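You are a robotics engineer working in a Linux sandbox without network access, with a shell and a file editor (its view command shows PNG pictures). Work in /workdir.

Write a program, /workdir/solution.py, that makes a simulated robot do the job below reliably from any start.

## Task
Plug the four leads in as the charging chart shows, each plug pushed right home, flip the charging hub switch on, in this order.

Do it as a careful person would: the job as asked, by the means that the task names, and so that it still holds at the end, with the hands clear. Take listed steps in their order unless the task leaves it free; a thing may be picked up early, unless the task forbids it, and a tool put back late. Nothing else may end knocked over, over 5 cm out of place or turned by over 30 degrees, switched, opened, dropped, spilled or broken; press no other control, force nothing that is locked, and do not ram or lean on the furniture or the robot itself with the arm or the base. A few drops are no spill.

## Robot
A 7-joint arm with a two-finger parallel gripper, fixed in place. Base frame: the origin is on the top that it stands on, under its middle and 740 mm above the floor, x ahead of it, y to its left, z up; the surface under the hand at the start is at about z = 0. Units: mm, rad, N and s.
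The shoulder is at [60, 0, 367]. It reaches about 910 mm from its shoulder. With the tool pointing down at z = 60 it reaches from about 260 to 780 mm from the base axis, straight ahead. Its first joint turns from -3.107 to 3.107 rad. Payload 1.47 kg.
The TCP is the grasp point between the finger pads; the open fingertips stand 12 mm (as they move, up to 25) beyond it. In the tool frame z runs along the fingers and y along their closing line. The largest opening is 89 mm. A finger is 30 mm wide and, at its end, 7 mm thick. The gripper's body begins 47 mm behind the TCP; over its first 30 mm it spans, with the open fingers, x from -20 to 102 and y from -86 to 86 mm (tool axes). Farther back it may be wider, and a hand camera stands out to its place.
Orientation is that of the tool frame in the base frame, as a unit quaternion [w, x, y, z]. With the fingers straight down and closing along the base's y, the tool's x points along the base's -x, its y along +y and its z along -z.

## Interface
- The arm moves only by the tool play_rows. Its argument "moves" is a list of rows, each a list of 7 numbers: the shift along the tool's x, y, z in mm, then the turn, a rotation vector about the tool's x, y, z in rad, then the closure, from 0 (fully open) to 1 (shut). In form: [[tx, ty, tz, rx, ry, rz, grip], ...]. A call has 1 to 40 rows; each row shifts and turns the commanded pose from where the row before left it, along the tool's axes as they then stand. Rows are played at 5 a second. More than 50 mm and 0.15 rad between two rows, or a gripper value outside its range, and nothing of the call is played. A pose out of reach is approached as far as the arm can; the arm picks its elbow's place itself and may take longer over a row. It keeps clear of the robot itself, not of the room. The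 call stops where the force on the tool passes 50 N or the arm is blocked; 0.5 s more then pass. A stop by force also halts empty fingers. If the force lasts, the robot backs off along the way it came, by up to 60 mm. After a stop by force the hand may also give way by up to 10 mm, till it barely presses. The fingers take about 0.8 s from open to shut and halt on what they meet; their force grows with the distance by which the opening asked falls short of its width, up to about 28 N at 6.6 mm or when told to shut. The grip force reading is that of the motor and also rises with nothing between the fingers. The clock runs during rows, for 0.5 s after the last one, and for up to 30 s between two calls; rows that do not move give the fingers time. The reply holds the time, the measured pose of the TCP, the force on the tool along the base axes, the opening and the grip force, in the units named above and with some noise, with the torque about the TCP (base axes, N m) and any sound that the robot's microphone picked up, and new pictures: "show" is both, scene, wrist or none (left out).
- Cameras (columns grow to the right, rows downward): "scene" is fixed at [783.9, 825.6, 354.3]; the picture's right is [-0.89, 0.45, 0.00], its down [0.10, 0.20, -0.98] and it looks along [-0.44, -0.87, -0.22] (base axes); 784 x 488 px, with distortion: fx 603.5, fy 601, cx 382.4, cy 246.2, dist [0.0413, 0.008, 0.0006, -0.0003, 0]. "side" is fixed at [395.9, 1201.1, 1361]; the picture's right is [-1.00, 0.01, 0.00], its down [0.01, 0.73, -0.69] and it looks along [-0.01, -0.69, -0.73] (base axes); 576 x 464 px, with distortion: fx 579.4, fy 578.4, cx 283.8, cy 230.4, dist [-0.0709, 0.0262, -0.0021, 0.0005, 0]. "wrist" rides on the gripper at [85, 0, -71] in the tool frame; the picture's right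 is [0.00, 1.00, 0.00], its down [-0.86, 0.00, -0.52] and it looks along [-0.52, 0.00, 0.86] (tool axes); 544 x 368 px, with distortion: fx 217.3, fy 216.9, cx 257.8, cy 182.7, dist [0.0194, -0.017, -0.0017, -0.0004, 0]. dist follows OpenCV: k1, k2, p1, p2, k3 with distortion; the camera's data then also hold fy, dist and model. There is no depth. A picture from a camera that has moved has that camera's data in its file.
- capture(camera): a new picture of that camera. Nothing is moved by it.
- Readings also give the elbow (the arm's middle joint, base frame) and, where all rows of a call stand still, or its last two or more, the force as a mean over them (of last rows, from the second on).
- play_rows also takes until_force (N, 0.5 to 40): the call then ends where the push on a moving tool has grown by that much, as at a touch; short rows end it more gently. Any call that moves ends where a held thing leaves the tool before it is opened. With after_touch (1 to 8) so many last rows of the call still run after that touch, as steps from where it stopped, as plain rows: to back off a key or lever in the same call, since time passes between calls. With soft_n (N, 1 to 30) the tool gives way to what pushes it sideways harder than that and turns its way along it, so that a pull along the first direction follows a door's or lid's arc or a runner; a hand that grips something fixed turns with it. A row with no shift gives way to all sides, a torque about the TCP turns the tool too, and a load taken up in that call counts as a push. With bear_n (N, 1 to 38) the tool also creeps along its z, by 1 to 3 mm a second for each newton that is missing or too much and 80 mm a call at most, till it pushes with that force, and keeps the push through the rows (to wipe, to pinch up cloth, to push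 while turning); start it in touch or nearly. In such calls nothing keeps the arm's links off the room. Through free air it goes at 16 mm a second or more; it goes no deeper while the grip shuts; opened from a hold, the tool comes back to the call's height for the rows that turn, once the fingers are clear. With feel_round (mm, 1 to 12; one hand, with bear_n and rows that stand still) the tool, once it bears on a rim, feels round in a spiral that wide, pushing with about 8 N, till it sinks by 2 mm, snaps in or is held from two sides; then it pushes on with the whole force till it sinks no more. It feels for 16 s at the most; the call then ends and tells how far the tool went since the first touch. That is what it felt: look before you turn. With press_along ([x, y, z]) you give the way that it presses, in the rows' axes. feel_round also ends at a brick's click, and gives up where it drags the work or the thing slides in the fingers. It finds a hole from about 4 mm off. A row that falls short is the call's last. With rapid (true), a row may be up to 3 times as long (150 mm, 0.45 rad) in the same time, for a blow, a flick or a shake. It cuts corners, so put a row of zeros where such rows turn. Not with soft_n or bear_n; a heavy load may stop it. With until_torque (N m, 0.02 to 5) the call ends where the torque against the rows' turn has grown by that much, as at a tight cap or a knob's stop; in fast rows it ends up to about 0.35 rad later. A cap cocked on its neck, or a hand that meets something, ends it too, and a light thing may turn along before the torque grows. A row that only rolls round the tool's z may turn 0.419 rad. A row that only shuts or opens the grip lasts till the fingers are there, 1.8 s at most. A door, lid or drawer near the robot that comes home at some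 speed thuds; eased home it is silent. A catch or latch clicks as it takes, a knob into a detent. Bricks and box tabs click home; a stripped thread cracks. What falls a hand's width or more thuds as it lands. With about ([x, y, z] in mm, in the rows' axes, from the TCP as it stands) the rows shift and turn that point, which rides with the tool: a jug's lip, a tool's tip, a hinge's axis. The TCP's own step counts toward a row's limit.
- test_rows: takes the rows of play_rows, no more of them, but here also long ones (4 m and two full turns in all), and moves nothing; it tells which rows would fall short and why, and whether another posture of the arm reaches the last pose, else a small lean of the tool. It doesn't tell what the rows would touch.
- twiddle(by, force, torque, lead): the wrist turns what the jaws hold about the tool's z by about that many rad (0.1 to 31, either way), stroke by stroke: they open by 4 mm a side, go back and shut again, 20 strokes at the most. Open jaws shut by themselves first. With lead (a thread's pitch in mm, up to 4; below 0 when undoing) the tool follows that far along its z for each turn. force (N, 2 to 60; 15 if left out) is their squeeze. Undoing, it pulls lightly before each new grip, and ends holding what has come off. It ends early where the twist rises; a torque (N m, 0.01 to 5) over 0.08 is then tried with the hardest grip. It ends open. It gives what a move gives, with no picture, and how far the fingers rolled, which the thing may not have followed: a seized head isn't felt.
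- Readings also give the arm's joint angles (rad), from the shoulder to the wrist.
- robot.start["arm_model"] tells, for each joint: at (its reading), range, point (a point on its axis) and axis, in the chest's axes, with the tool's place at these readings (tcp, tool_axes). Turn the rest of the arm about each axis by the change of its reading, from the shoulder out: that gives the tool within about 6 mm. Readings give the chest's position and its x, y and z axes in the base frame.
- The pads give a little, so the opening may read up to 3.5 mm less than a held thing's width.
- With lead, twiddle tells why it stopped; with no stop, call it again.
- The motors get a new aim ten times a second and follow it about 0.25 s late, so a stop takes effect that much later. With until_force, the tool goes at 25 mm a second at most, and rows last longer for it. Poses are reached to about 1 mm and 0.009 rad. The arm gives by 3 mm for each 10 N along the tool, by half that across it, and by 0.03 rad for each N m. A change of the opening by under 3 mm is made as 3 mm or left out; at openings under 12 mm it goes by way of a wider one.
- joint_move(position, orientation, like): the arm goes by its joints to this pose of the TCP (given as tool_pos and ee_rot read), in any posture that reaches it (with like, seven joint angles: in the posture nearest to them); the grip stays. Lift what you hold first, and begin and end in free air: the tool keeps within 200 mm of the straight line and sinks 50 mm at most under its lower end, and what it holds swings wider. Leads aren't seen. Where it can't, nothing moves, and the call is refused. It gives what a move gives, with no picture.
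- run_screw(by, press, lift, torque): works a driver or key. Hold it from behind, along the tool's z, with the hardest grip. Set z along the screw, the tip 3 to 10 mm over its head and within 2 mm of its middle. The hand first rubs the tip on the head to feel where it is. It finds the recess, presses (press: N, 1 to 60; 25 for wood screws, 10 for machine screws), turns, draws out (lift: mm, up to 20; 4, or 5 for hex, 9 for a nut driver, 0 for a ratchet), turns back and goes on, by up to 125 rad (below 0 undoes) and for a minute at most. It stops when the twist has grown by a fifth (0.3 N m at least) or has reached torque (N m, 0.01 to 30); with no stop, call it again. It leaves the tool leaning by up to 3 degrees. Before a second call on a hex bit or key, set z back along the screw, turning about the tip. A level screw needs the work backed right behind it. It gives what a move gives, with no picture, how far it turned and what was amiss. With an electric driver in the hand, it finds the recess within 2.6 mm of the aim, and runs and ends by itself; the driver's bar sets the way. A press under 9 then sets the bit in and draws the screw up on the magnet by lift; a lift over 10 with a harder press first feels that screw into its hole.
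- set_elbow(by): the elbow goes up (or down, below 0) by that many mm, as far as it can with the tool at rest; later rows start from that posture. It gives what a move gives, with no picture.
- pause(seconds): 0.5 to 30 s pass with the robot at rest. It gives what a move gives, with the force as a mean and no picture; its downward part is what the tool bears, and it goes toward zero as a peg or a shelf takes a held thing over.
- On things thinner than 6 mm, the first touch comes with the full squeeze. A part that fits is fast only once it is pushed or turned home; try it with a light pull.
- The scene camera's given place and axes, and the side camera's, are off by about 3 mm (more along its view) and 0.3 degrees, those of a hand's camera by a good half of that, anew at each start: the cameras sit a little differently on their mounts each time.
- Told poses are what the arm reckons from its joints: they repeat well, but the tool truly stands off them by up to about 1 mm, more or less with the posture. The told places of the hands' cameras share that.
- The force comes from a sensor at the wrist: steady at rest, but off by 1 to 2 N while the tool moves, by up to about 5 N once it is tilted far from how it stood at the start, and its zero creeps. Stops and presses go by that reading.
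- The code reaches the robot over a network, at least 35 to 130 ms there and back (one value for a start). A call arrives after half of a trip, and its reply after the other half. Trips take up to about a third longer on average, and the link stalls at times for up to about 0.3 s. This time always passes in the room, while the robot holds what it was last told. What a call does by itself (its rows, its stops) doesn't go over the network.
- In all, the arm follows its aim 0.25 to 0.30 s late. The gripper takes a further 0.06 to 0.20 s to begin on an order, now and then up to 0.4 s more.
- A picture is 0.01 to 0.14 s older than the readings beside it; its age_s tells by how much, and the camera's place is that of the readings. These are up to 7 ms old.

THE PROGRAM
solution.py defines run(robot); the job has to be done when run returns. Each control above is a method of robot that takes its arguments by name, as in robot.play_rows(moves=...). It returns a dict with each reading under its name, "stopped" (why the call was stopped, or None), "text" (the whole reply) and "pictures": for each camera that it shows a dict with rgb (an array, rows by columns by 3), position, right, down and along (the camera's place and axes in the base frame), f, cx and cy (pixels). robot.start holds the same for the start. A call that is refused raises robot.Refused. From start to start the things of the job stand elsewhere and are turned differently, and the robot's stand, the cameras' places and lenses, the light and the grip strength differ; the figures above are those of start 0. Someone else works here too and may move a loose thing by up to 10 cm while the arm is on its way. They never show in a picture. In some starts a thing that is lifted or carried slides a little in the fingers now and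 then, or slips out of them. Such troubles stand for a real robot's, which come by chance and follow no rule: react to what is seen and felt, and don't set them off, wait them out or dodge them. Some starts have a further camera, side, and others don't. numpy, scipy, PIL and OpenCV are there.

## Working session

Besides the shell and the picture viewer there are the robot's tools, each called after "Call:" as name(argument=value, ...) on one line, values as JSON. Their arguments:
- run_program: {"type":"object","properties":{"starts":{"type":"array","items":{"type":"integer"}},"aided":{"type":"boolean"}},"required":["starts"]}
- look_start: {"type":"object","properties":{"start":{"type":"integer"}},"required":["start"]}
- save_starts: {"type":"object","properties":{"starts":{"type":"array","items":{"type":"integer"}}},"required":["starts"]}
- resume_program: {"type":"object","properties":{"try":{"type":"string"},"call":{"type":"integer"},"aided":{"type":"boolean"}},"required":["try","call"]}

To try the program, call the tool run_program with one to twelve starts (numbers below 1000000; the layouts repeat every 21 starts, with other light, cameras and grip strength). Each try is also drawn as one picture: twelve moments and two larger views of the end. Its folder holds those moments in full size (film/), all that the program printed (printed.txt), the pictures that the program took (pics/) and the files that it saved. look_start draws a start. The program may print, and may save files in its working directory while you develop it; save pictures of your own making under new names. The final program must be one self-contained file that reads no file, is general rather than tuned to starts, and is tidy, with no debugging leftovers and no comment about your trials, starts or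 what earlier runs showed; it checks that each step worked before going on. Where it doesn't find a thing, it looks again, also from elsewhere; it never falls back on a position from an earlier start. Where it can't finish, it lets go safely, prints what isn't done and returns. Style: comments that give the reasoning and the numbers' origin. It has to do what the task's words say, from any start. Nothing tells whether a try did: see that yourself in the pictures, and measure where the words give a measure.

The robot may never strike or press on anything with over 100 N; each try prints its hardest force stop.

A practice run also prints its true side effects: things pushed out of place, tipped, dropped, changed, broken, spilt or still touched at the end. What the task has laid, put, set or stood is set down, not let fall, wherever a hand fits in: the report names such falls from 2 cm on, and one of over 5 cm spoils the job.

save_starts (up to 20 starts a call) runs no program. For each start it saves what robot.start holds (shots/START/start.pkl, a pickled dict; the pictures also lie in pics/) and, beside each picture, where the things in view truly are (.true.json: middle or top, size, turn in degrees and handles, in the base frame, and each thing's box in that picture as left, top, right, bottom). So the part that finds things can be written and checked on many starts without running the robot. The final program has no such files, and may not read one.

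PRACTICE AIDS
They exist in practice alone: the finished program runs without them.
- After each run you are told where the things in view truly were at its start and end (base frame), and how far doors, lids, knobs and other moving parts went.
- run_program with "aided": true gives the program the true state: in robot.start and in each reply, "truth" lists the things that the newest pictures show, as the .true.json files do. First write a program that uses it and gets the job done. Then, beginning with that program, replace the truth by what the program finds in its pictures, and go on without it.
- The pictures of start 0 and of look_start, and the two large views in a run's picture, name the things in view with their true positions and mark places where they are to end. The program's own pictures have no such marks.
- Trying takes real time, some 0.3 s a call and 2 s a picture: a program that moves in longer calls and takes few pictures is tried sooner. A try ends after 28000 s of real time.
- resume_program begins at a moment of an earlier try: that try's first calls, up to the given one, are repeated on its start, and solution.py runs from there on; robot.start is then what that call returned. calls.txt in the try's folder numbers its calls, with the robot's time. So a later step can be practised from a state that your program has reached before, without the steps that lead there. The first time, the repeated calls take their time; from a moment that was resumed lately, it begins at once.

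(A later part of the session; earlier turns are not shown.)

```bash
cd /workdir && cat src/a_head.py src/b_arm.py
```

```text
"""Plug four leads into a charging hub and its docks as the chart shows, then switch the hub on.

The hand camera finds the hub, the docks, the chart and the plugs. Each plug is taken from above
by its sides, measured in the fingers, lined up with its socket and pushed till it snaps home.
A plug that lies badly is first laid out in the open. Units are mm, rad and N.
"""
import itertools

import cv2
import numpy as np
from scipy import ndimage
from scipy.optimize import least_squares
from scipy.spatial.transform import Rotation

UP = np.array([0.0, 0.0, 1.0])


class Trouble(Exception):
    """A step did not work out; the caller looks again or tries another way."""


# ---------------------------------------------------------------- geometry

def unit(v):
    return v / np.linalg.norm(v)


def heading(yaw):
    return np.array([np.cos(yaw), np.sin(yaw), 0.0])


def wrap(angle):
    return (angle + np.pi) % (2 * np.pi) - np.pi


def turn(rotvec):
    return cv2.Rodrigues(np.asarray(rotvec, float))[0]


def turn_between(a, b):
    """The rotation vector, in a's axes, that takes the frame a to the frame b."""
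    return Rotation.from_matrix(a.T @ b).as_rotvec()


def yaw_of(v):
    return np.arctan2(v[1], v[0])


def frame(yaw, roll=0.0):
    """Axes of a thing whose x points along yaw and that is rolled about its x."""
    return turn([0, 0, yaw]) @ turn([roll, 0, 0])


def tool_frame(yaw, lean=0.0, roll=0.0):
    """Fingers down and the camera looking along yaw; lean puts the fingertips ahead of the wrist."""
    return frame(yaw, roll) @ turn([0, -lean, 0]) @ np.diag([-1.0, 1.0, -1.0])


def box_points(x, y, z, spacing=14.0):
    """Points spread over the faces of the box that spans the three ranges."""
    axes = [np.linspace(a, b, int(np.ceil(abs(b - a) / spacing)) + 1) for a, b in (x, y, z)]
    grid = np.stack(np.meshgrid(*axes, indexing="ij"), -1)
    shell = np.ones(grid.shape[:3], bool)
    shell[1:-1, 1:-1, 1:-1] = False
    return grid[shell]


def box_distance(points, low, high):
    """Distance of points from an axis-aligned box, below zero inside it."""
    d = np.maximum(low - points, points - high)
    return np.linalg.norm(np.maximum(d, 0), axis=-1) + np.minimum(d.max(-1), 0)


class View:
    """A picture with its camera's model; shift corrects the camera's told place."""

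    def __init__(self, picture, shift=0.0):
        self.rgb = np.asarray(picture["rgb"], np.float32)
        self.place = np.asarray(picture["position"], float) + shift
        u, _, v = np.linalg.svd(np.array([picture[k] for k in ("right", "down", "along")], float))
        self.axes = u @ v
        self.focal = np.array([picture["f"], picture.get("fy", picture["f"])])
        self.centre = np.array([picture["cx"], picture["cy"]]) - 0.5       # counted from the first pixel's middle
        self.dist = np.asarray(picture.get("dist", np.zeros(5)), float)
        self.free = np.ones(self.rgb.shape[:2], np.float32)     # 0 where the hand hides the room
        self.leads = np.zeros_like(self.free)                   # 1 where a lead shows; see paint

    def pixel(self, points):
        q = (np.asarray(points, float) - self.place) @ self.axes.T
        depth = np.maximum(q[..., 2], 1.0)
        x, y = q[..., 0] / depth, q[..., 1] / depth
        k1, k2, p1, p2, k3 = self.dist
        r = np.minimum(x * x + y * y, 2.6)      # the lens model folds back beyond the picture's corners
        g = 1 + r * (k1 + r * (k2 + r * k3))
        bent = np.stack([x * g + 2 * p1 * x * y + p2 * (r + 2 * x * x),
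                         y * g + p1 * (r + 2 * y * y) + 2 * p2 * x * y], -1)
        return bent * self.focal + self.centre

    def ray(self, pixels):
        pixels = np.asarray(pixels, float)
        matrix = np.array([[self.focal[0], 0, self.centre[0]], [0, self.focal[1], self.centre[1]], [0, 0, 1]])
        flat = cv2.undistortPoints(pixels.reshape(-1, 1, 2), matrix, self.dist).reshape(pixels.shape)
        rays = np.concatenate([flat, np.ones(flat.shape[:-1] + (1,))], -1) @ self.axes
        return rays / np.linalg.norm(rays, axis=-1, keepdims=True)

    def on_plane(self, pixels, point, normal):
        rays = self.ray(pixels)
        return self.place + rays * ((point - self.place) @ normal / (rays @ normal))[..., None]

    def sample(self, image, points):
        """The image's values where a grid of points shows; zero outside the picture."""
        at = np.clip(self.pixel(points), -9, 9999).astype(np.float32)
        return cv2.remap(image, at[..., 0], at[..., 1], cv2.INTER_LINEAR)


def plane_grid(origin, across, along, columns, rows):
    return origin + columns[None, :, None] * across + rows[:, None, None] * along


# ---------------------------------------------------------------- the arm

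FULL_OPENING = 89.0
FINGER_HALF = 15.0                          # a finger is 30 wide
CAMERA_AT = np.array([85.0, 0.0, -70.0])    # the hand camera's place in the tool frame
SWIVELS = (0.7, 0.4, 1.05)           # elbow swung this far to the right: clear of the shoulder's and wrist's dead points
FOLD = 2.85         # the robot swings its joints only into postures whose elbow is folded less than this
NEUTRAL = np.array([-1.3, 0.6, 1.4, 2.45, -1.0, 0.8, -1.5])     # such a posture, ahead of the base


def finger_reach(gap):
    """How far the fingertips stand beyond the TCP; felt on the table at five openings."""
    return np.interp(gap, [0, 27, 44, 70, 89], [25.6, 25.6, 24.3, 19.5, 13.0])


def hand_boxes(gap):
    """The hand as boxes in the tool frame, measured in side pictures; the fingertips come first."""
    tip, inner = finger_reach(gap), gap / 2
    knuckle = 62 + 24 * gap / FULL_OPENING
    boxes = []
    for x, y, z in (((-15, 15), (inner, inner + 7), (tip - 14, tip)),
                    ((-16, 16), (inner, inner + 14), (tip - 45, tip - 14)),
                    ((-13, 13), (inner, (inner + knuckle) / 2 + 8), (tip - 58, tip - 42)),
                    ((-13, 13), (min(inner, 20), knuckle), (-65, tip - 58))):
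        boxes += [(x, y, z), (x, (-y[1], -y[0]), z)]
    return boxes + [((-28, 28), (-52, 52), (-85, -44)), ((-39, 39), (-56, 56), (-150, -85)),
                    ((-59, -39), (-22, 22), (-117, -80)),       # a box on the body's front
                    ((72, 108), (-16, 16), (-96, -61)),         # the camera
                    ((39, 75), (-7, 7), (-125, -85)),           # its strut
                    ((-42, 42), (-42, 42), (-260, -150))]       # the wrist


class Kinematics:
    """The arm's joints as robot.start describes them."""

    def __init__(self, start):
        model, chest = start["arm_model"], np.array(start["chest position"])
        self.zero, self.limits = np.array(model["at"]), np.array(model["range"])
        self.points = np.array(model["point"]) + chest
        self.axes = np.array([unit(np.array(a)) for a in model["axis"]])
        self.tcp, self.tool = np.array(model["tcp"]) + chest, np.array(model["tool_axes"]).T

    def forward(self, joints):
        """The tool's place and axes, and a point on each joint's axis."""
        rot, shift, points = np.eye(3), np.zeros(3), []
        for point, axis, angle in zip(self.points, self.axes, joints - self.zero):
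            points.append(rot @ point + shift)
            step = turn(axis * angle)
            shift = shift + rot @ (point - step @ point)
            rot = rot @ step
        return rot @ self.tcp + shift, rot @ self.tool, np.array(points)

    @staticmethod
    def swivel(points):
        """How far the elbow is swung to the right about the line from shoulder to wrist."""
        line = unit(points[5] - points[1])
        up = unit(UP - line * line[2])
        elbow = points[3] - points[1]
        return np.arctan2(elbow @ np.cross(line, up), elbow @ up)

    def solve(self, place, axes, swivel, joints=NEUTRAL):
        """Joint angles for a pose, followed out from a known posture; None if it is too far."""
        def miss(joints, goal, goal_axes):
            p, r, points = self.forward(joints)
            return np.r_[p - goal, 200 * turn_between(goal_axes, r), 60 * (self.swivel(points) - swivel)]

        first, first_axes, _ = self.forward(joints)
        spin = turn_between(first_axes, axes)
        for share in (0.33, 0.67, 1.0):
            goal = (first + share * (place - first), first_axes @ turn(share * spin))
            fit = least_squares(miss, joints, args=goal, max_nfev=15)
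            joints = fit.x
        return joints if np.abs(fit.fun[:6]).max() < 1 else None

    def posture(self, place, axes, may_flip=True):
        """Joint angles for a pose with room to spare at every joint; None if there are none.

        Where the last joint's range ends, a wrist that is flipped over takes it to the range's middle,
        at the cost of 150 in reach. Failing that, the hand is turned the long way round."""
        spare = np.array([0.07] * 6 + [0.13])
        for swivel in SWIVELS:
            joints = self.solve(place, axes, swivel)
            if joints is None:
                continue
            options = [joints, np.r_[joints[:6], wrap(joints[6])]]
            if may_flip and -4.0 < joints[6] < -2.8:
                options.insert(0, self.solve(place, axes, swivel, joints * [1, 1, 1, 1, 1, -1, 1] + [0, 0, 0, 0, np.pi, 0, np.pi]))
            for joints in options:
                if joints is not None and np.all((joints > self.limits[:, 0] + spare) & (joints < self.limits[:, 1] - spare)):
                    return joints
        return None

    def nudged(self, joints, place):
        """The posture nearest to the given one that has the TCP at about this place."""
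        low, high = self.limits[:, 0] + 0.1, self.limits[:, 1] - 0.1
        high[3] = FOLD
        return least_squares(lambda trial: np.r_[self.forward(trial)[0] - place, 80 * (trial - joints)],
                             np.clip(joints, low, high), bounds=(low, high), max_nfev=12).x


class Arm:
    """Moves in the base frame, keeping track of the commanded pose that the rows add to."""

    def __init__(self, robot):
        self.robot = robot
        self.kinematics = Kinematics(robot.start)
        self.camera_shift = np.zeros(3)     # true less told place of the hand camera, tool frame
        self.opening = FULL_OPENING
        self.sounds = ""
        self.note(robot.start)
        self.aim, self.aim_axes = self.place, self.axes

    def note(self, reply):
        w, x, y, z = reply["ee_rot"]
        self.place = np.array(reply["tool_pos"], float)
        self.axes = Rotation.from_quat([x, y, z, w]).as_matrix()
        self.force = np.array(reply["force"], float)
        self.gap = reply["finger_gap"]
        self.joints = np.array(reply["joint angles"], float)
        self.stopped = reply["stopped"]
        self.sounds += " ".join(line for line in reply["text"].splitlines() if line.startswith("heard"))

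    def is_at(self, place, axes):
        return np.linalg.norm(self.place - place) < 8 and np.linalg.norm(turn_between(self.axes, axes)) < 0.04

    def heard(self, sound):
        return sound in self.sounds

    def rows(self, poses, step=40.0, spin=0.13, start=None):
        place, axes = start or (self.aim, self.aim_axes)
        closure = float(np.clip(1 - self.opening / FULL_OPENING, 0, 1))
        rows = []
        for goal, goal_axes in poses:
            shift, rotvec = goal - place, turn_between(axes, goal_axes)
            count = int(max(1, np.ceil(np.linalg.norm(shift) / step), np.ceil(np.linalg.norm(rotvec) / spin)))
            for k in range(count):
                now = axes @ turn(rotvec * k / count)
                rows.append([*map(float, now.T @ shift / count), *map(float, rotvec / count), closure])
            place, axes = goal, goal_axes
        return rows

    def play(self, rows, **options):
        """Plays rows; False if the robot stopped early or fell short."""
        for first in range(0, len(rows), 40):
            part = rows[first:first + 40]
            self.note(self.robot.play_rows(moves=part, **options))
            for row in part:
                self.aim = self.aim + self.aim_axes @ row[:3]
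                self.aim_axes = self.aim_axes @ turn(row[3:6])
            off, twist = self.place - self.aim, turn_between(self.aim_axes, self.axes)
            load = np.linalg.norm(self.force)
            # The arm gives by up to 0.7 mm for each newton; more than that is a row that fell short.
            short = np.linalg.norm(off) > 4 + 0.8 * load or np.linalg.norm(twist) > 0.04 + 0.003 * load
            if self.stopped or short:
                self.aim, self.aim_axes = self.place, self.axes
                return False
            if load < 2.5:      # in free air the readings scatter round the robot's aim: follow them slowly
                self.aim, self.aim_axes = self.aim + 0.3 * off, self.aim_axes @ turn(0.3 * twist)
        return True

    def move(self, poses, step=40.0, spin=0.13, **options):
        return self.play(self.rows(poses, step, spin), **options)

    def shift(self, by, step=40.0, **options):
        return self.move([(self.aim + by, self.aim_axes)], step, **options)

    def reaches(self, poses):
        """Whether the robot says that it can follow these poses from where it stands."""
        try:
            reply = self.robot.test_rows(moves=self.rows(poses, 400.0, 1.0))
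        except self.robot.Refused:
            return False
        self.why = reply["text"]
        return "every row is in reach" in reply["text"]

    def grip(self, opening):
        self.opening = opening
        self.play(self.rows([(self.aim, self.aim_axes)] * 3))

    def take_posture(self, place, axes, joints):
        x, y, z, w = map(float, Rotation.from_matrix(axes).as_quat())
        self.note(self.robot.joint_move(position=[*map(float, place)], orientation=[w, x, y, z],
                                        like=[*map(float, joints)]))
        self.aim, self.aim_axes = self.place, self.axes

    def look(self):
        """A picture from the hand camera, with what the hand hides marked."""
        picture = self.robot.capture(camera="wrist")["pictures"]["wrist"]
        view = View(picture, self.axes @ self.camera_shift)
        for box in hand_boxes(self.gap)[:9]:
            corners = np.array(list(itertools.product(*box))) @ self.axes.T + self.place
            outline = cv2.convexHull(np.clip(view.pixel(corners), -3000, 3000).round().astype(np.int32))
            cv2.fillConvexPoly(view.free, outline, 0.0)
        view.tool = (self.place, self.axes)
        return view
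```

```bash
cd /workdir && cat src/c_plugs.py src/d_room.py
```

```text
# ---------------------------------------------------------------- plugs and leads in pictures

BODY = 30.0             # a plug's body is this long; 10 of strain relief follow, then the cable
BEVEL = 1.7             # the body's edges are rounded off by about this
CABLE = 4.0             # the cable's thickness


class Shape:
    """A kind of plug. Its frame lies in the body's front face, x along the tip, y across the flat."""

    def __init__(self, name, width, height, tip, tip_width, tip_height):
        self.name, self.width, self.height, self.tip = name, width, height, tip
        self.round = width == height
        body = [self.ring(x, width - 2 * less, height - 2 * less, self.round)
                for x, less in ((0, BEVEL), (-BEVEL, 0), (BEVEL - BODY, 0), (-BODY, BEVEL))]
        relief = [self.ring(-BODY, 7, 7, True), self.ring(-BODY - 10, 4.5, 4.5, True)]
        metal = [self.ring(x, tip_width, tip_height, self.round) for x in (0, tip)]
        self.parts = [np.concatenate(part) for part in (body, relief, metal)]

    @staticmethod
    def ring(x, width, height, rounded):
        if rounded:
            return np.array([[x, width / 2 * np.cos(a), height / 2 * np.sin(a)] for a in np.arange(12) * np.pi / 6])
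        return np.array([[x, y * (width / 2 - less), z * (height / 2 - BEVEL + less)]
                         for y in (-1, 1) for z in (-1, 1) for less in (0, BEVEL)])

    def rest(self, roll):
        """The height of the axis when the plug lies on the table, flat or on edge."""
        return (self.width if roll else self.height) / 2


# Sizes as measured in close pictures.
WIDE = Shape("wide", 17.0, 10.0, 9.0, 12.0, 4.5)
NARROW = Shape("narrow", 14.0, 9.0, 6.0, 8.5, 3.0)
ROUND = Shape("round", 11.0, 11.0, 10.0, 5.5, 5.5)


def chroma(rgb, white):
    """Colour as a complex number: its angle is the hue, which shade and blur leave alone."""
    r = rgb / white
    return (r[..., 0] - (r[..., 1] + r[..., 2]) / 2 + 0.866j * (r[..., 1] - r[..., 2])) / (r.mean(-1) + 0.1)


def paint(view, white, colours):
    """Gives the view one layer for each lead colour: how far each pixel is covered by it."""
    tint = chroma(cv2.GaussianBlur(view.rgb, (0, 0), 0.5), white)
    apart = np.array([np.abs(np.angle(tint / colour)) for colour in colours])
    nearest = apart.argmin(0)
    # Highlights keep about half of a lead's saturation; the table shows less than a tenth.
    view.layers = [(np.clip((np.abs(tint) / abs(colour) - 0.2) / 0.35, 0, 1)
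                    * (nearest == k) * (apart[k] < 0.45) * view.free).astype(np.float32)
                   for k, colour in enumerate(colours)]
    view.leads = np.max(view.layers, 0)


def inside(outline, pixels):
    """How many pixels deep each pixel lies inside the convex hull of the outline's points."""
    hull = outline[cv2.convexHull(outline.astype(np.float32), returnPoints=False)[:, 0]]
    edges = np.roll(hull, -1, 0) - hull
    normals = np.c_[-edges[:, 1], edges[:, 0]] / (np.linalg.norm(edges, axis=1)[:, None] + 1e-9)
    return (pixels @ normals.T - (hull * normals).sum(1)).min(1)


class Plug:
    """A plug's pose, how badly its outline matched the pictures (0 is perfect) and how much of it showed its colour."""

    def __init__(self, colour, shape, place, yaw, roll=0.0):
        self.colour, self.shape, self.place = colour, shape, np.asarray(place, float)
        self.yaw, self.roll, self.axes = yaw, roll, frame(yaw, roll)
        self.width = shape.height if roll else shape.width      # as it lies: flat, or on edge
        self.middle = self.at(-BODY / 2)
        self.misfit, self.shown = np.inf, 0.0

    def at(self, x):
        return self.place + x * self.axes[:, 0]

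    def depth(self, view, pixels, part):
        return inside(view.pixel(self.shape.parts[part] @ self.axes.T + self.place), pixels)

    def cover(self, view, pixels, blur):
        """How far the plug's coloured parts would cover these pixels."""
        depth = np.maximum(self.depth(view, pixels, 0), self.depth(view, pixels, 1))
        if (view.place - self.place) @ self.axes[:, 0] > 0:     # seen from ahead, the metal tip hides some
            depth = np.minimum(depth, -self.depth(view, pixels, 2))
        return 0.5 + 0.5 * np.tanh((depth + 0.1) / blur)

    def window(self, view, margin):
        """The pixels round the plug, and what they show: its colour's cover and a weight."""
        scale = view.focal[0] / np.linalg.norm(self.middle - view.place)
        outline = view.pixel(np.concatenate(self.shape.parts[:2]) @ self.axes.T + self.place)
        low = np.maximum(outline.min(0) - margin * scale, 0).astype(int)
        high = np.minimum(outline.max(0) + margin * scale, np.array(view.free.shape[::-1]) - 1).astype(int)
        pixels = np.stack(np.meshgrid(np.arange(low[0], high[0] + 1), np.arange(low[1], high[1] + 1)), -1).reshape(-1, 2)
        cable = view.pixel(Shape.ring(0, 12, 12, True)[:, None] @ self.axes.T + [self.at(-BODY - 9), self.at(-BODY - 30)])
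        pixels = pixels[(inside(outline, pixels) > -margin * scale) & (inside(cable.reshape(-1, 2), pixels) < 0)]
        column, row = pixels.T
        own = view.layers[self.colour][row, column]
        others = ndimage.grey_dilation(view.leads - view.layers[self.colour], 3)[row, column]
        return pixels.astype(float), own, view.free[row, column] * (1 - others) / scale

    def fitted(self, views, table):
        """The pose, resting on a surface of that height, that best explains the outline."""
        def posed(v):
            middle = np.r_[v[:2], table + self.shape.rest(self.roll)]
            return Plug(self.colour, self.shape, middle + BODY / 2 * heading(v[2]), v[2], self.roll)

        def misses(v, windows, blur):
            plug = posed(v)
            parts = [(plug.cover(view, pixels, blur) - own) * weight for view, (pixels, own, weight) in zip(views, windows)]
            return np.concatenate(parts + [(v - first) * [0.02, 0.02, 0.3]])    # a weak pull toward the first guess

        v = first = np.r_[self.middle[:2], self.yaw]
        for margin, blur in ((7, 1.8), (4, 0.8)):
            windows = [posed(v).window(view, margin) for view in views]
            v = least_squares(misses, v, args=(windows, blur), x_scale=[1, 1, 0.05], max_nfev=12, ftol=1e-3).x
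        plug = posed(v)
        wrong = area = coloured = 0.0
        for view in views:
            pixels, own, weight = plug.window(view, 3)
            cover = plug.cover(view, pixels, 0.8)
            wrong += ((cover - own) ** 2) @ weight ** 2
            area += cover @ weight ** 2
            coloured += (cover * own) @ weight ** 2
        whole = len(views) * BODY * plug.width
        plug.shown = coloured / whole
        plug.misfit = (wrong + 0.3 * max(0.0, 0.9 * whole - area)) / whole    # what is hidden counts a little
        plug.misfit += 0.05 * bool(self.roll)                                 # plugs seldom lie on edge
        return plug


def spot_plugs(view, colour, shape, table, usable, count=3):
    """Rough poses of plugs of one colour and shape that lie on the table, by a template on its plane."""
    cell = 1.5
    steps = np.arange(-400, 400, cell)
    centre = view.on_plane(view.centre, table * UP, UP)
    grid = plane_grid(np.r_[(centre[:2] + view.place[:2]) / 2, table + shape.height / 2], heading(0), heading(np.pi / 2), steps, steps)
    own = view.sample(view.layers[colour], grid) * usable(grid)
    rows, columns = np.nonzero(ndimage.uniform_filter(own, 6) > 0.55)
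    if not len(rows):
        return []
    crop = np.s_[max(rows.min() - 25, 0):rows.max() + 25, max(columns.min() - 25, 0):columns.max() + 25]
    own, grid = own[crop], grid[crop]
    x, y = np.meshgrid(*[np.arange(-22, 23) * cell] * 2)
    yaws = np.arange(36) * np.pi / 18
    scores = []
    for yaw in yaws:
        along, across = x * np.cos(yaw) + y * np.sin(yaw), np.abs(y * np.cos(yaw) - x * np.sin(yaw))
        body = (np.abs(along) < BODY / 2) & (across < shape.width / 2)
        tail = (along <= -BODY / 2) & (along > -BODY / 2 - 14) & (across < 3)
        rim = (np.abs(along) < BODY / 2 + 7) & (across < shape.width / 2 + 5) & ~body & ~tail
        scores.append(cv2.filter2D(own, -1, ((1.0 * body + 1.0 * tail - 0.8 * rim) / (body | tail).sum()).astype(np.float32)))
    best, turned = np.max(scores, 0), np.argmax(scores, 0)
    peaks = np.argwhere((best == ndimage.maximum_filter(best, 13)) & (best > 0.35))
    peaks = sorted(map(tuple, peaks), key=lambda peak: -best[peak])[:count]
    return [Plug(colour, shape, grid[peak] + BODY / 2 * heading(yaws[turned[peak]]), yaws[turned[peak]], roll)
            for peak in peaks for roll in ((0.0,) if shape.round else (0.0, np.pi / 2))]


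def follow_cable(views, plug, table, length):
    """Points on the cable behind a plug, each with the way toward the plug and the length of cable up to it."""
    point, yaw, passed = np.r_[plug.at(-BODY - 8)[:2], table + CABLE / 2], plug.yaw, []
    bends = np.linspace(-0.6, 0.6, 17)
    for run in range(int(BODY / 2) + 18, length, 10):
        view = next((view for view in views if view.sample(view.free, point[None, None] - 14 * heading(yaw)) > 0.9), views[-1])
        ahead = np.array([point - np.outer((6, 10, 14), heading(yaw + bend)) for bend in bends])
        cover = view.sample(view.layers[plug.colour], ahead).mean(1)
        if cover.max() > 0.5:
            best = np.argmax(ndimage.uniform_filter1d(cover, 3) - 0.2 * np.abs(bends))
            yaw += bends[best]
            passed.append((ahead[best, 1], yaw, run, view))
        elif view.sample(view.leads, ahead)[len(bends) // 2].max() < 0.5:   # lost, not just crossed by another
            break
        point = point - 10 * heading(yaw)
    return passed


# ---------------------------------------------------------------- the station and what stands round it

class Socket:
    """A port of the hub or a dock's socket; place is its middle in the face."""

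    def __init__(self, name, shape, place):
        self.name, self.shape, self.place = name, shape, place
        self.label = self.seen_from = None      # a dock's name as a picture, and the camera's place for it
        self.colour = None      # the lead that the chart assigns to it
        self.filled = self.home = False         # a plug sticks in it; that plug is right home
        self.failures = self.tumbles = 0        # vain attempts at its plug; times that it was rolled over
        self.tried = []         # where its plug was taken to be laid out


class Station:
    """The row of hub and docks. Its axes: left as one faces the sockets, outward, up."""

    def __init__(self, origin, yaw):
        self.origin, self.yaw = origin, yaw     # the foot of the hub's face; the way that plugs go in
        self.inward, self.left = heading(yaw), heading(yaw + np.pi / 2)
        self.axes = np.array([self.left, -self.inward, UP])
        self.ports, self.docks = [], []

    @property
    def sockets(self):
        return self.ports + self.docks

    def at(self, left, out, up):
        return self.origin + np.array([left, out, up]) @ self.axes

    def local(self, points):
        return (points - self.origin) @ self.axes.T

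    def obstacles(self):
        """Boxes in the station's axes, measured in pictures and rounded up."""
        boxes = [((-94, -66, 0), (94, 0, 51)), ((-76, -62, 0), (-44, -30, 63)),     # the hub; its switch
                 ((-500, -400, 0), (500, -110, 275))]                               # the chart
        docks = [self.local(dock.place)[0] for dock in self.docks]
        for low, high in [(left - 43, left + 43) for left in docks] or [(-500, -150), (150, 500)]:
            boxes += [((low, -110, 0), (high, 0, 47)),                                          # a dock
                      ((low, -110, 0), (high, -16, 124)), ((low, -110, 0), (high, -30, 240))]   # its device
        for socket in self.sockets:
            if socket.filled:
                left, _, up = self.local(socket.place)
                boxes.append(((left - 9, 0, 0), (left + 9, BODY + 12, up + 6)))
        return np.array(boxes, float)

    def clearance(self, poses, gap, held=None):
        """The least room between the hand, at any of these poses, and what stands on the table."""
        hand = np.concatenate([box_points(*box) for box in hand_boxes(gap)] + ([] if held is None else [held]))
        points = np.concatenate([hand @ axes.T + place for place, axes in poses])
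        plate = box_distance(points, np.array([-300, -140, 0]), np.array([140, 210, 105]))  # the robot's own foot
        column = np.hypot(points[:, 0], points[:, 1]) - 100
        local = self.local(points)
        local = local[local[:, 1] < 120]
        near = [box_distance(local, low, high).min(initial=np.inf) for low, high in self.obstacles()]
        return min(plate.min(), column.min(), *near)


def along_path(start, poses, spacing=25.0):
    """The poses that rows pass through on their way."""
    passed, (place, axes) = [], start
    for goal, goal_axes in poses:
        spin = turn_between(axes, goal_axes)
        count = int(1 + (np.linalg.norm(goal - place) + 120 * np.linalg.norm(spin)) / spacing)
        passed += [(place + k / count * (goal - place), axes @ turn(k / count * spin)) for k in range(1, count + 1)]
        place, axes = goal, goal_axes
    return passed
```

```bash
cd /workdir && cat src/e_sight.py src/f_hand.py
```

```text
# ---------------------------------------------------------------- the camera's place

def camera_shift(view, arm):
    """How far the hand camera sits off its told place (tool frame), from the open fingers' outline."""
    inner, tip = arm.gap / 2, finger_reach(arm.gap)
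    edges = []      # points on the outline, each with the edge's direction
    for side in (-1, 1):
        edges += [([FINGER_HALF, side * (inner + y), tip], [0, 1, 0]) for y in (2.5, 3.5, 4.5)]
        edges += [([x, side * inner, tip], [1, 0, 0]) for x in np.linspace(-10, 10, 9)]
        edges += [([-FINGER_HALF, side * inner, tip - z], [0, 0, 1]) for z in np.linspace(5, 28, 9)]
    points, ways = (np.array(part, float) for part in zip(*edges))

    def shown(points):
        return view.pixel(points @ arm.axes.T + arm.place)

    at = shown(points)
    along = shown(points + ways) - at
    normals = np.c_[along[:, 1], -along[:, 0]] / np.linalg.norm(along, axis=1)[:, None]
    pads = shown(np.sign(points) * [0, inner + 3, 0] - [0, 0, 2])
    normals *= np.sign(((at - pads) * normals).sum(1))[:, None]
    steps = np.arange(-9, 9.01, 0.25)
    grey = ndimage.gaussian_filter(view.rgb.mean(2), 0.6)
    profiles = ndimage.map_coordinates(grey, [at[:, k, None] + normals[:, k, None] * steps for k in (1, 0)])
    slopes = np.gradient(profiles, 0.25, axis=1)
    near = slopes[:, 4:-4].argmax(1)[:, None] + np.arange(9)
    weights = np.take_along_axis(slopes, near, 1)
    weights = np.clip(weights - 0.5 * weights.max(1, keepdims=True), 1e-6, None)
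    found = at + normals * ((weights * steps[near]).sum(1) / weights.sum(1))[:, None]
    sharp = slopes.max(1) > 15
    fit = least_squares(lambda shift: ((shown(points - shift) - found) * normals).sum(1) * sharp, np.zeros(3),
                        loss="soft_l1", f_scale=0.2)
    shift = fit.x - [-0.3, 0.0, 1.5]     # what this measure reads for a camera in its told place
    return shift if sharp.mean() > 0.6 and np.abs(shift).max() < 7 else np.zeros(3)


# ---------------------------------------------------------------- hub, docks and chart in pictures

HUB_HALF, HUB_DEPTH, HUB_TOP = 93.0, 64.0, 50.0
PORTS_AT = np.array([60.0, 20.0, -20.0, -60.0])     # ports 1 to 4, to the left of the face's middle
SOCKET_HEIGHT = 29.8                                # of ports and docks' sockets alike
SWITCH_AT = np.array([-60.0, -46.0, 59.0])          # the rocker's top, in the station's axes


def table_colour(view):
    """The table fills most of the picture's upper half whenever the hand looks down at it."""
    return np.median(view.rgb[:view.rgb.shape[0] // 2].reshape(-1, 3), 0)


def spot_hub(view):
    """The station's rough pose from the hub: a dark box with a red rocker near one end. None if not seen."""
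    white = table_colour(view)
    tint = chroma(cv2.GaussianBlur(view.rgb, (0, 0), 0.7), white)
    red = (np.abs(np.angle(tint)) < 0.25) & (np.abs(tint) > 0.45) & (view.free > 0)
    dark = np.maximum(np.clip((0.55 - (view.rgb / white).max(2)) / 0.15, 0, 1), red)[::2, ::2]
    corners = np.array(list(itertools.product((-HUB_HALF, HUB_HALF), (-HUB_DEPTH, 0), (0, HUB_TOP))))
    pixels = np.argwhere(view.free[::2, ::2] > 0)
    dark, pixels = dark[tuple(pixels.T)], 2.0 * pixels[:, ::-1]

    def depth(v, chosen):
        station = Station(np.r_[v[:2], 0], v[2])
        return inside(view.pixel(corners @ station.axes + station.origin), pixels[chosen])

    def contrast(v, chosen):
        deep = depth(v, chosen)
        within, around = dark[chosen][deep > 0], dark[chosen][(deep < 0) & (deep > -8)]
        return within.mean() - around.mean() if min(len(within), len(around)) > 60 else 0.0

    best, found = 0.5, None
    count, labels = cv2.connectedComponents(cv2.morphologyEx(red.astype(np.uint8), cv2.MORPH_OPEN, np.ones((4, 4))))
    for pixel in ndimage.center_of_mass(red, labels, range(1, count)):
        rocker = view.on_plane(pixel[::-1], SWITCH_AT[2] * UP, UP)
        near = np.linalg.norm(view.on_plane(pixels, 25 * UP, UP) - rocker, axis=1) < 240
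        guesses = [np.r_[(rocker - SWITCH_AT @ Station(rocker, yaw).axes)[:2], yaw] for yaw in np.arange(48) * np.pi / 24]
        guess = max(guesses, key=lambda v: contrast(v, near))
        near = np.abs(depth(guess, np.s_[:])) < 14
        if contrast(guess, near) < 0.3:
            continue
        v = least_squares(lambda v: 0.5 + 0.5 * np.tanh(depth(v, near) / 2) - dark[near], guess, x_scale=[1, 1, 0.01]).x
        if contrast(v, np.s_[:]) > best and np.linalg.norm(v[:2] - guess[:2]) < 20:
            best, found = contrast(v, np.s_[:]), Station(np.r_[v[:2], 0], v[2])
    return found


def face_picture(view, station, middle, half_width, half_height, cell=0.25):
    """A patch of the row's face as one who stands before it sees it: grey values, where they count, their places."""
    grid = plane_grid(middle, -station.left, -UP, np.arange(-half_width, half_width + cell / 2, cell),
                      np.arange(-half_height, half_height + cell / 2, cell))
    return view.sample(view.rgb.max(2), grid), view.sample(view.free * (view.leads < 0.7), grid), grid


def socket_response(grey, clear, shape, cell=0.25):
    """How much each place of a face picture looks like a socket: a dark hole, in a bright rim or wall."""
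    x, y = np.abs(np.meshgrid(np.arange(-10, 10 + cell / 2, cell), np.arange(-7, 7 + cell / 2, cell)))
    if shape is WIDE:       # the rim of a port measures 14.2 by 6.8
        depth = np.minimum(6.7 - x, 3.0 - y)
        parts = np.abs(depth) < 0.55, (np.abs(depth) > 1.2) & (depth > -2.4)
    else:                   # a dock's slot measures 10 by 4, its round hole 6.5 across
        depth = 3.25 - np.hypot(x, y) if shape.round else np.minimum(5 - x, 2 - y)
        parts = (depth < -0.2) & (depth > -2.2), depth > 0.2
    kernels = [(part / part.sum()).astype(np.float32) for part in parts]
    shares = [cv2.filter2D(clear, -1, kernel) for kernel in kernels]
    bright, dark = (cv2.filter2D(np.log(grey + 12) * clear, -1, kernel) / (share + 1e-6)
                    for kernel, share in zip(kernels, shares))
    return (bright - dark) * (np.minimum(*shares) > 0.6)


def spot_socket(view, station, socket, reach):
    """Where a socket shows within reach of its reckoned place, as a point of the face; None if it doesn't."""
    grey, clear, grid = face_picture(view, station, socket.place, reach + 10, reach + 7)
    response = socket_response(grey, clear, socket.shape)[28:-28, 40:-40]
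    row, column = np.unravel_index(response.argmax(), response.shape)
    around = response[max(row - 1, 0):row + 2, max(column - 1, 0):column + 2]
    if around.size < 9 or around.min() < (0.06 if socket.shape is WIDE else 0.3):
        return None
    return grid[row + 28, column + 40]


def measure_hub(view, station):
    """The station's pose from the row of ports, whose spacing gives the distance. None if they don't show."""
    best, rough = 0.0, None
    for out, swing in itertools.product(np.arange(-21, 22, 3), np.radians(np.arange(-6, 6.1, 2))):
        trial = Station(station.at(0, out, 0), station.yaw + swing)
        grey, clear, grid = face_picture(view, trial, trial.at(0, 0, SOCKET_HEIGHT), 95, 12, 0.5)
        response = np.minimum(socket_response(grey, clear, WIDE, 0.5), 0.3)[14:-14]
        together = sum(response[:, 80 * k + 20:80 * k + 121] for k in range(4))
        if together.max() > best:
            row, column = np.unravel_index(together.argmax(), together.shape)
            best, rough = together.max(), Station(grid[row + 14, column + 140] - SOCKET_HEIGHT * UP, trial.yaw)
    if rough is None:
        return None
    seen = [(left, spot_socket(view, rough, Socket("", WIDE, rough.at(left, 0, SOCKET_HEIGHT)), 2.5)) for left in PORTS_AT]
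    seen = [(left, view.pixel(point)) for left, point in seen if point is not None]
    if len(seen) < 3:
        return None

    def misses(v):
        trial = Station(v[:3], v[3])
        shown = [view.pixel(trial.at(left, 0, SOCKET_HEIGHT)) - pixel for left, pixel in seen]
        return np.r_[np.ravel(shown), 0.3 * v[2]]      # the hub stands on the table, at about z = 0

    fit = least_squares(misses, np.r_[rough.origin, rough.yaw], loss="soft_l1", f_scale=0.4, x_scale=[1, 1, 1, 0.01])
    return Station(fit.x[:3], fit.x[3]) if abs(fit.x[2]) < 5 and np.median(np.abs(fit.fun)) < 0.6 else None


def ink(grey):
    """How much darker than its paper each pixel of a line of text is."""
    paper = cv2.morphologyEx(grey, cv2.MORPH_CLOSE, np.ones((len(grey) // 2 | 1,) * 2))
    return 1 - grey / np.maximum(paper, 1)


def cut_out(text):
    spans = []
    for axis, share in ((1, 0.45), (0, 0.35)):
        profile = ndimage.gaussian_filter1d(text.mean(axis), 1.0)
        marked = np.nonzero(profile >= share * np.percentile(profile, 90))[0]
        spans.append(slice(marked[0], marked[-1] + 1))
    return text[tuple(spans)]


def likeness(name, label):
    """How well a name from the chart matches a dock's label, on which names are 66 to 78 wide."""
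    def strokes(text):      # without what is the same all along a line, such as the dock's lower edge
        return cv2.GaussianBlur(text, (0, 0), 1.5) - cv2.blur(text, (41, 1))

    return max(cv2.matchTemplate(strokes(label), strokes(cv2.resize(name, (2 * width, 2 * height), interpolation=cv2.INTER_AREA)),
                                 cv2.TM_CCOEFF_NORMED).max() for width in range(66, 79) for height in (7, 8, 10))


def spot_docks(view, station):
    """The docks' sockets in a picture of the row: dark holes in a white face, each with a name below."""
    middle = station.at(station.local(view.place)[0], 0, SOCKET_HEIGHT)
    grey, clear, grid = face_picture(view, station, middle, 170, 16, 0.5)
    responses = [socket_response(grey, clear, shape, 0.5) for shape in (NARROW, ROUND)]
    wall = cv2.medianBlur(np.clip(grey, 0, 255).astype(np.uint8), 41)
    best = np.max(responses, 0) * (wall > 0.45 * table_colour(view).mean())
    best *= (np.abs(station.local(grid)[..., 0]) > HUB_HALF + 30) & (np.abs(grid[..., 2] - middle[2]) < 7)
    docks = []
    for peak in map(tuple, np.argwhere((best == ndimage.maximum_filter(best, 81)) & (best > 0.55))):
        dock = Socket("dock", (NARROW, ROUND)[int(responses[1][peak] > responses[0][peak])], grid[peak])
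        place = spot_socket(view, station, dock, 2)
        sides = view.sample(view.rgb.max(2), (grid[peak] + np.outer([-30, -20, -12, 12, 20, 30], station.left))[None])
        if place is not None and np.median(np.abs(sides / wall[peak] - 1)) < 0.25:
            dock.place, dock.seen_from = place, view.place
            dock.label = ink(face_picture(view, station, place - 19 * UP, 42, 10, 0.5)[0])
            docks.append(dock)
    return docks


def read_chart(view, white):
    """The chart's rows from the top, each as (the bar's colour, the dock's name). None if it is not all seen."""
    tint = chroma(cv2.GaussianBlur(view.rgb, (0, 0), 0.6), white)
    vivid = ((np.abs(tint) > 0.27) & (view.free > 0) & ((view.rgb / white).max(2) > 0.3)).astype(np.uint8)
    lines = np.zeros_like(vivid)
    for rise in range(-6, 7):
        stroke = cv2.line(np.zeros((13, 51), np.uint8), (0, 6 - rise), (50, 6 + rise), 1)
        lines |= cv2.morphologyEx(vivid, cv2.MORPH_OPEN, stroke)
    count, labels = cv2.connectedComponents(lines)
    bars = []
    for label in range(1, count):
        rows, columns = np.nonzero(labels == label)
        length = np.ptp(columns)
        if length > 55 and len(rows) < length ** 2 / 8:
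            ends = np.array([columns.max(), columns.min()], float)     # the hand camera shows the chart upside down
            colour = tint[rows, columns]
            bars.append((np.c_[ends, np.polyval(np.polyfit(columns, rows, 1), ends)],
                         colour[np.abs(colour) >= np.percentile(np.abs(colour), 70)].mean()))
    bars.sort(key=lambda bar: -bar[0][:, 1].mean())
    sheet = np.array([[x, row] for row in range(4) for x in (0, 1)], np.float32)   # bars run from x = 0 to 1
    for group in itertools.combinations(bars[:12], 4):
        ends = np.concatenate([bar[0] for bar in group])
        to_picture = cv2.findHomography(sheet, ends)[0]
        hues = [abs(np.angle(a[1] / b[1])) for a, b in itertools.combinations(group, 2)]
        if to_picture is None or min(hues) < 0.25 or np.abs(cv2.perspectiveTransform(sheet[None], to_picture) - ends).max() > 4:
            continue
        rows = []
        for row, (_, colour) in enumerate(group):   # the name stands in a box at the bar's right end
            box = np.stack(np.meshgrid(np.linspace(1.03, 1.8, 240), row + np.linspace(-0.38, 0.16, 44)), -1)
            at = cv2.perspectiveTransform(box, to_picture).astype(np.float32)
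            if cv2.remap(view.free, at, None, cv2.INTER_NEAREST).mean() > 0.97:
                rows.append((colour, cut_out(ink(cv2.remap(view.rgb.mean(2), at, None, cv2.INTER_CUBIC)))))
        if len(rows) == 4:
            return rows
    return None


# ---------------------------------------------------------------- grasps

LEAN = 0.15         # keeps the hand's body off the devices that stand on the docks
LEAST_LEAN = 0.11   # still does so by 3, and leaves the camera more room beside the robot's foot
HOLD_AT = 21.0      # the fingers' middle behind the body's front, which leaves 6 between them and the face
CARRY = 55.0        # a carried plug rides this high: over the plugs that are in already
HOVER = 60.0        # from this height the camera sees the whole plug past the fingers


class Grasp:
    """The hand's pose for taking what lies at a point of the table by its sides."""

    def __init__(self, point, yaw, width, spare, table, lean=LEAN, roll=0.0):
        self.point, self.yaw, self.width, self.opening = point, yaw, width, width + 2 * spare
        self.table, self.axes = table, tool_frame(yaw, lean, roll)
        tips = np.r_[point[:2], table + FINGER_HALF * abs(np.sin(lean)) + (self.opening / 2 + 7) * abs(np.sin(roll))]
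        self.place = tips - finger_reach(width) * self.axes[:, 2]

    def raised(self, height, back=0.0):
        return self.place + height * UP - back * heading(self.yaw), self.axes

    def patch(self, along, across):
        return plane_grid(np.r_[self.point[:2], self.table + CABLE / 2], heading(self.yaw),
                          heading(self.yaw + np.pi / 2), along, across)

    def litter(self, view, plug):
        """The area of lead (mm2) that the fingers would land on or pinch, other than the plug itself."""
        across = np.arange(self.width / 2 + 2, self.opening / 2 + 8.5)
        patch = self.patch(np.arange(-FINGER_HALF - 1, FINGER_HALF + 2), np.r_[-across, across])
        pixels = view.pixel(patch).reshape(-1, 2)
        own = np.maximum(plug.depth(view, pixels, 0), plug.depth(view, pixels, 1)).reshape(patch.shape[:2])
        between = self.patch(np.arange(-FINGER_HALF, FINGER_HALF), np.arange(-self.width / 2, self.width / 2))
        others = view.leads - view.layers[plug.colour]
        return ((view.sample(view.leads, patch) * (own < -1.5)).sum() + view.sample(others, between).sum()
                + 0.2 * (1 - view.sample(view.free, patch)).sum())


class Held:
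    """A plug's pose in the tool frame."""

    def __init__(self, plug, place, axes):
        self.colour, self.shape = plug.colour, plug.shape
        self.place = axes.T @ (plug.place - place) * [1, 0, 1]      # the pads centre it and square it up
        way = unit(axes.T @ plug.axes[:, 0] * [1, 0, 1])
        side = np.array([0.0, -np.sign(way[0]), 0.0])
        self.axes = np.c_[way, side, np.cross(way, side)]

    def tool_pose(self, place, axes):
        """Where the tool has to be for the plug to have this pose."""
        tool_axes = axes @ self.axes.T
        return place - tool_axes @ self.place, tool_axes

    def front(self, arm):
        return arm.place + arm.axes @ self.place

    def slide(self, view):
        """By how many pixels the body's front and rear show up or down the picture from where they should."""
        place, axes = view.tool
        parts = [view.pixel((part @ self.axes.T + self.place) @ axes.T + place) for part in self.shape.parts[:2]]
        shown, shifts, moved = view.layers[self.colour] > 0.4, np.arange(-14, 15), []
        half = int(0.7 * self.shape.width)
        for end in (parts[0][:, 1].max(), parts[0][:, 1].min()):
            columns, rows = np.meshgrid(round(parts[0][:, 0].mean()) + np.arange(-half, half + 1), round(end) + np.arange(-7, 8))
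            pixels = np.c_[columns.ravel(), rows.ravel()]
            model = (np.max([inside(part, pixels) for part in parts], 0) > 0).reshape(rows.shape)
            wrong = [np.abs(shown[rows + k, columns].mean(1) - model.mean(1)).mean() + 0.004 * abs(k) for k in shifts]
            moved.append(shifts[np.argmin(wrong)] if min(wrong) < 0.3 else shifts[-1])
        return np.array(moved)

    def points(self):
        return np.concatenate(self.shape.parts) @ self.axes.T + self.place
```

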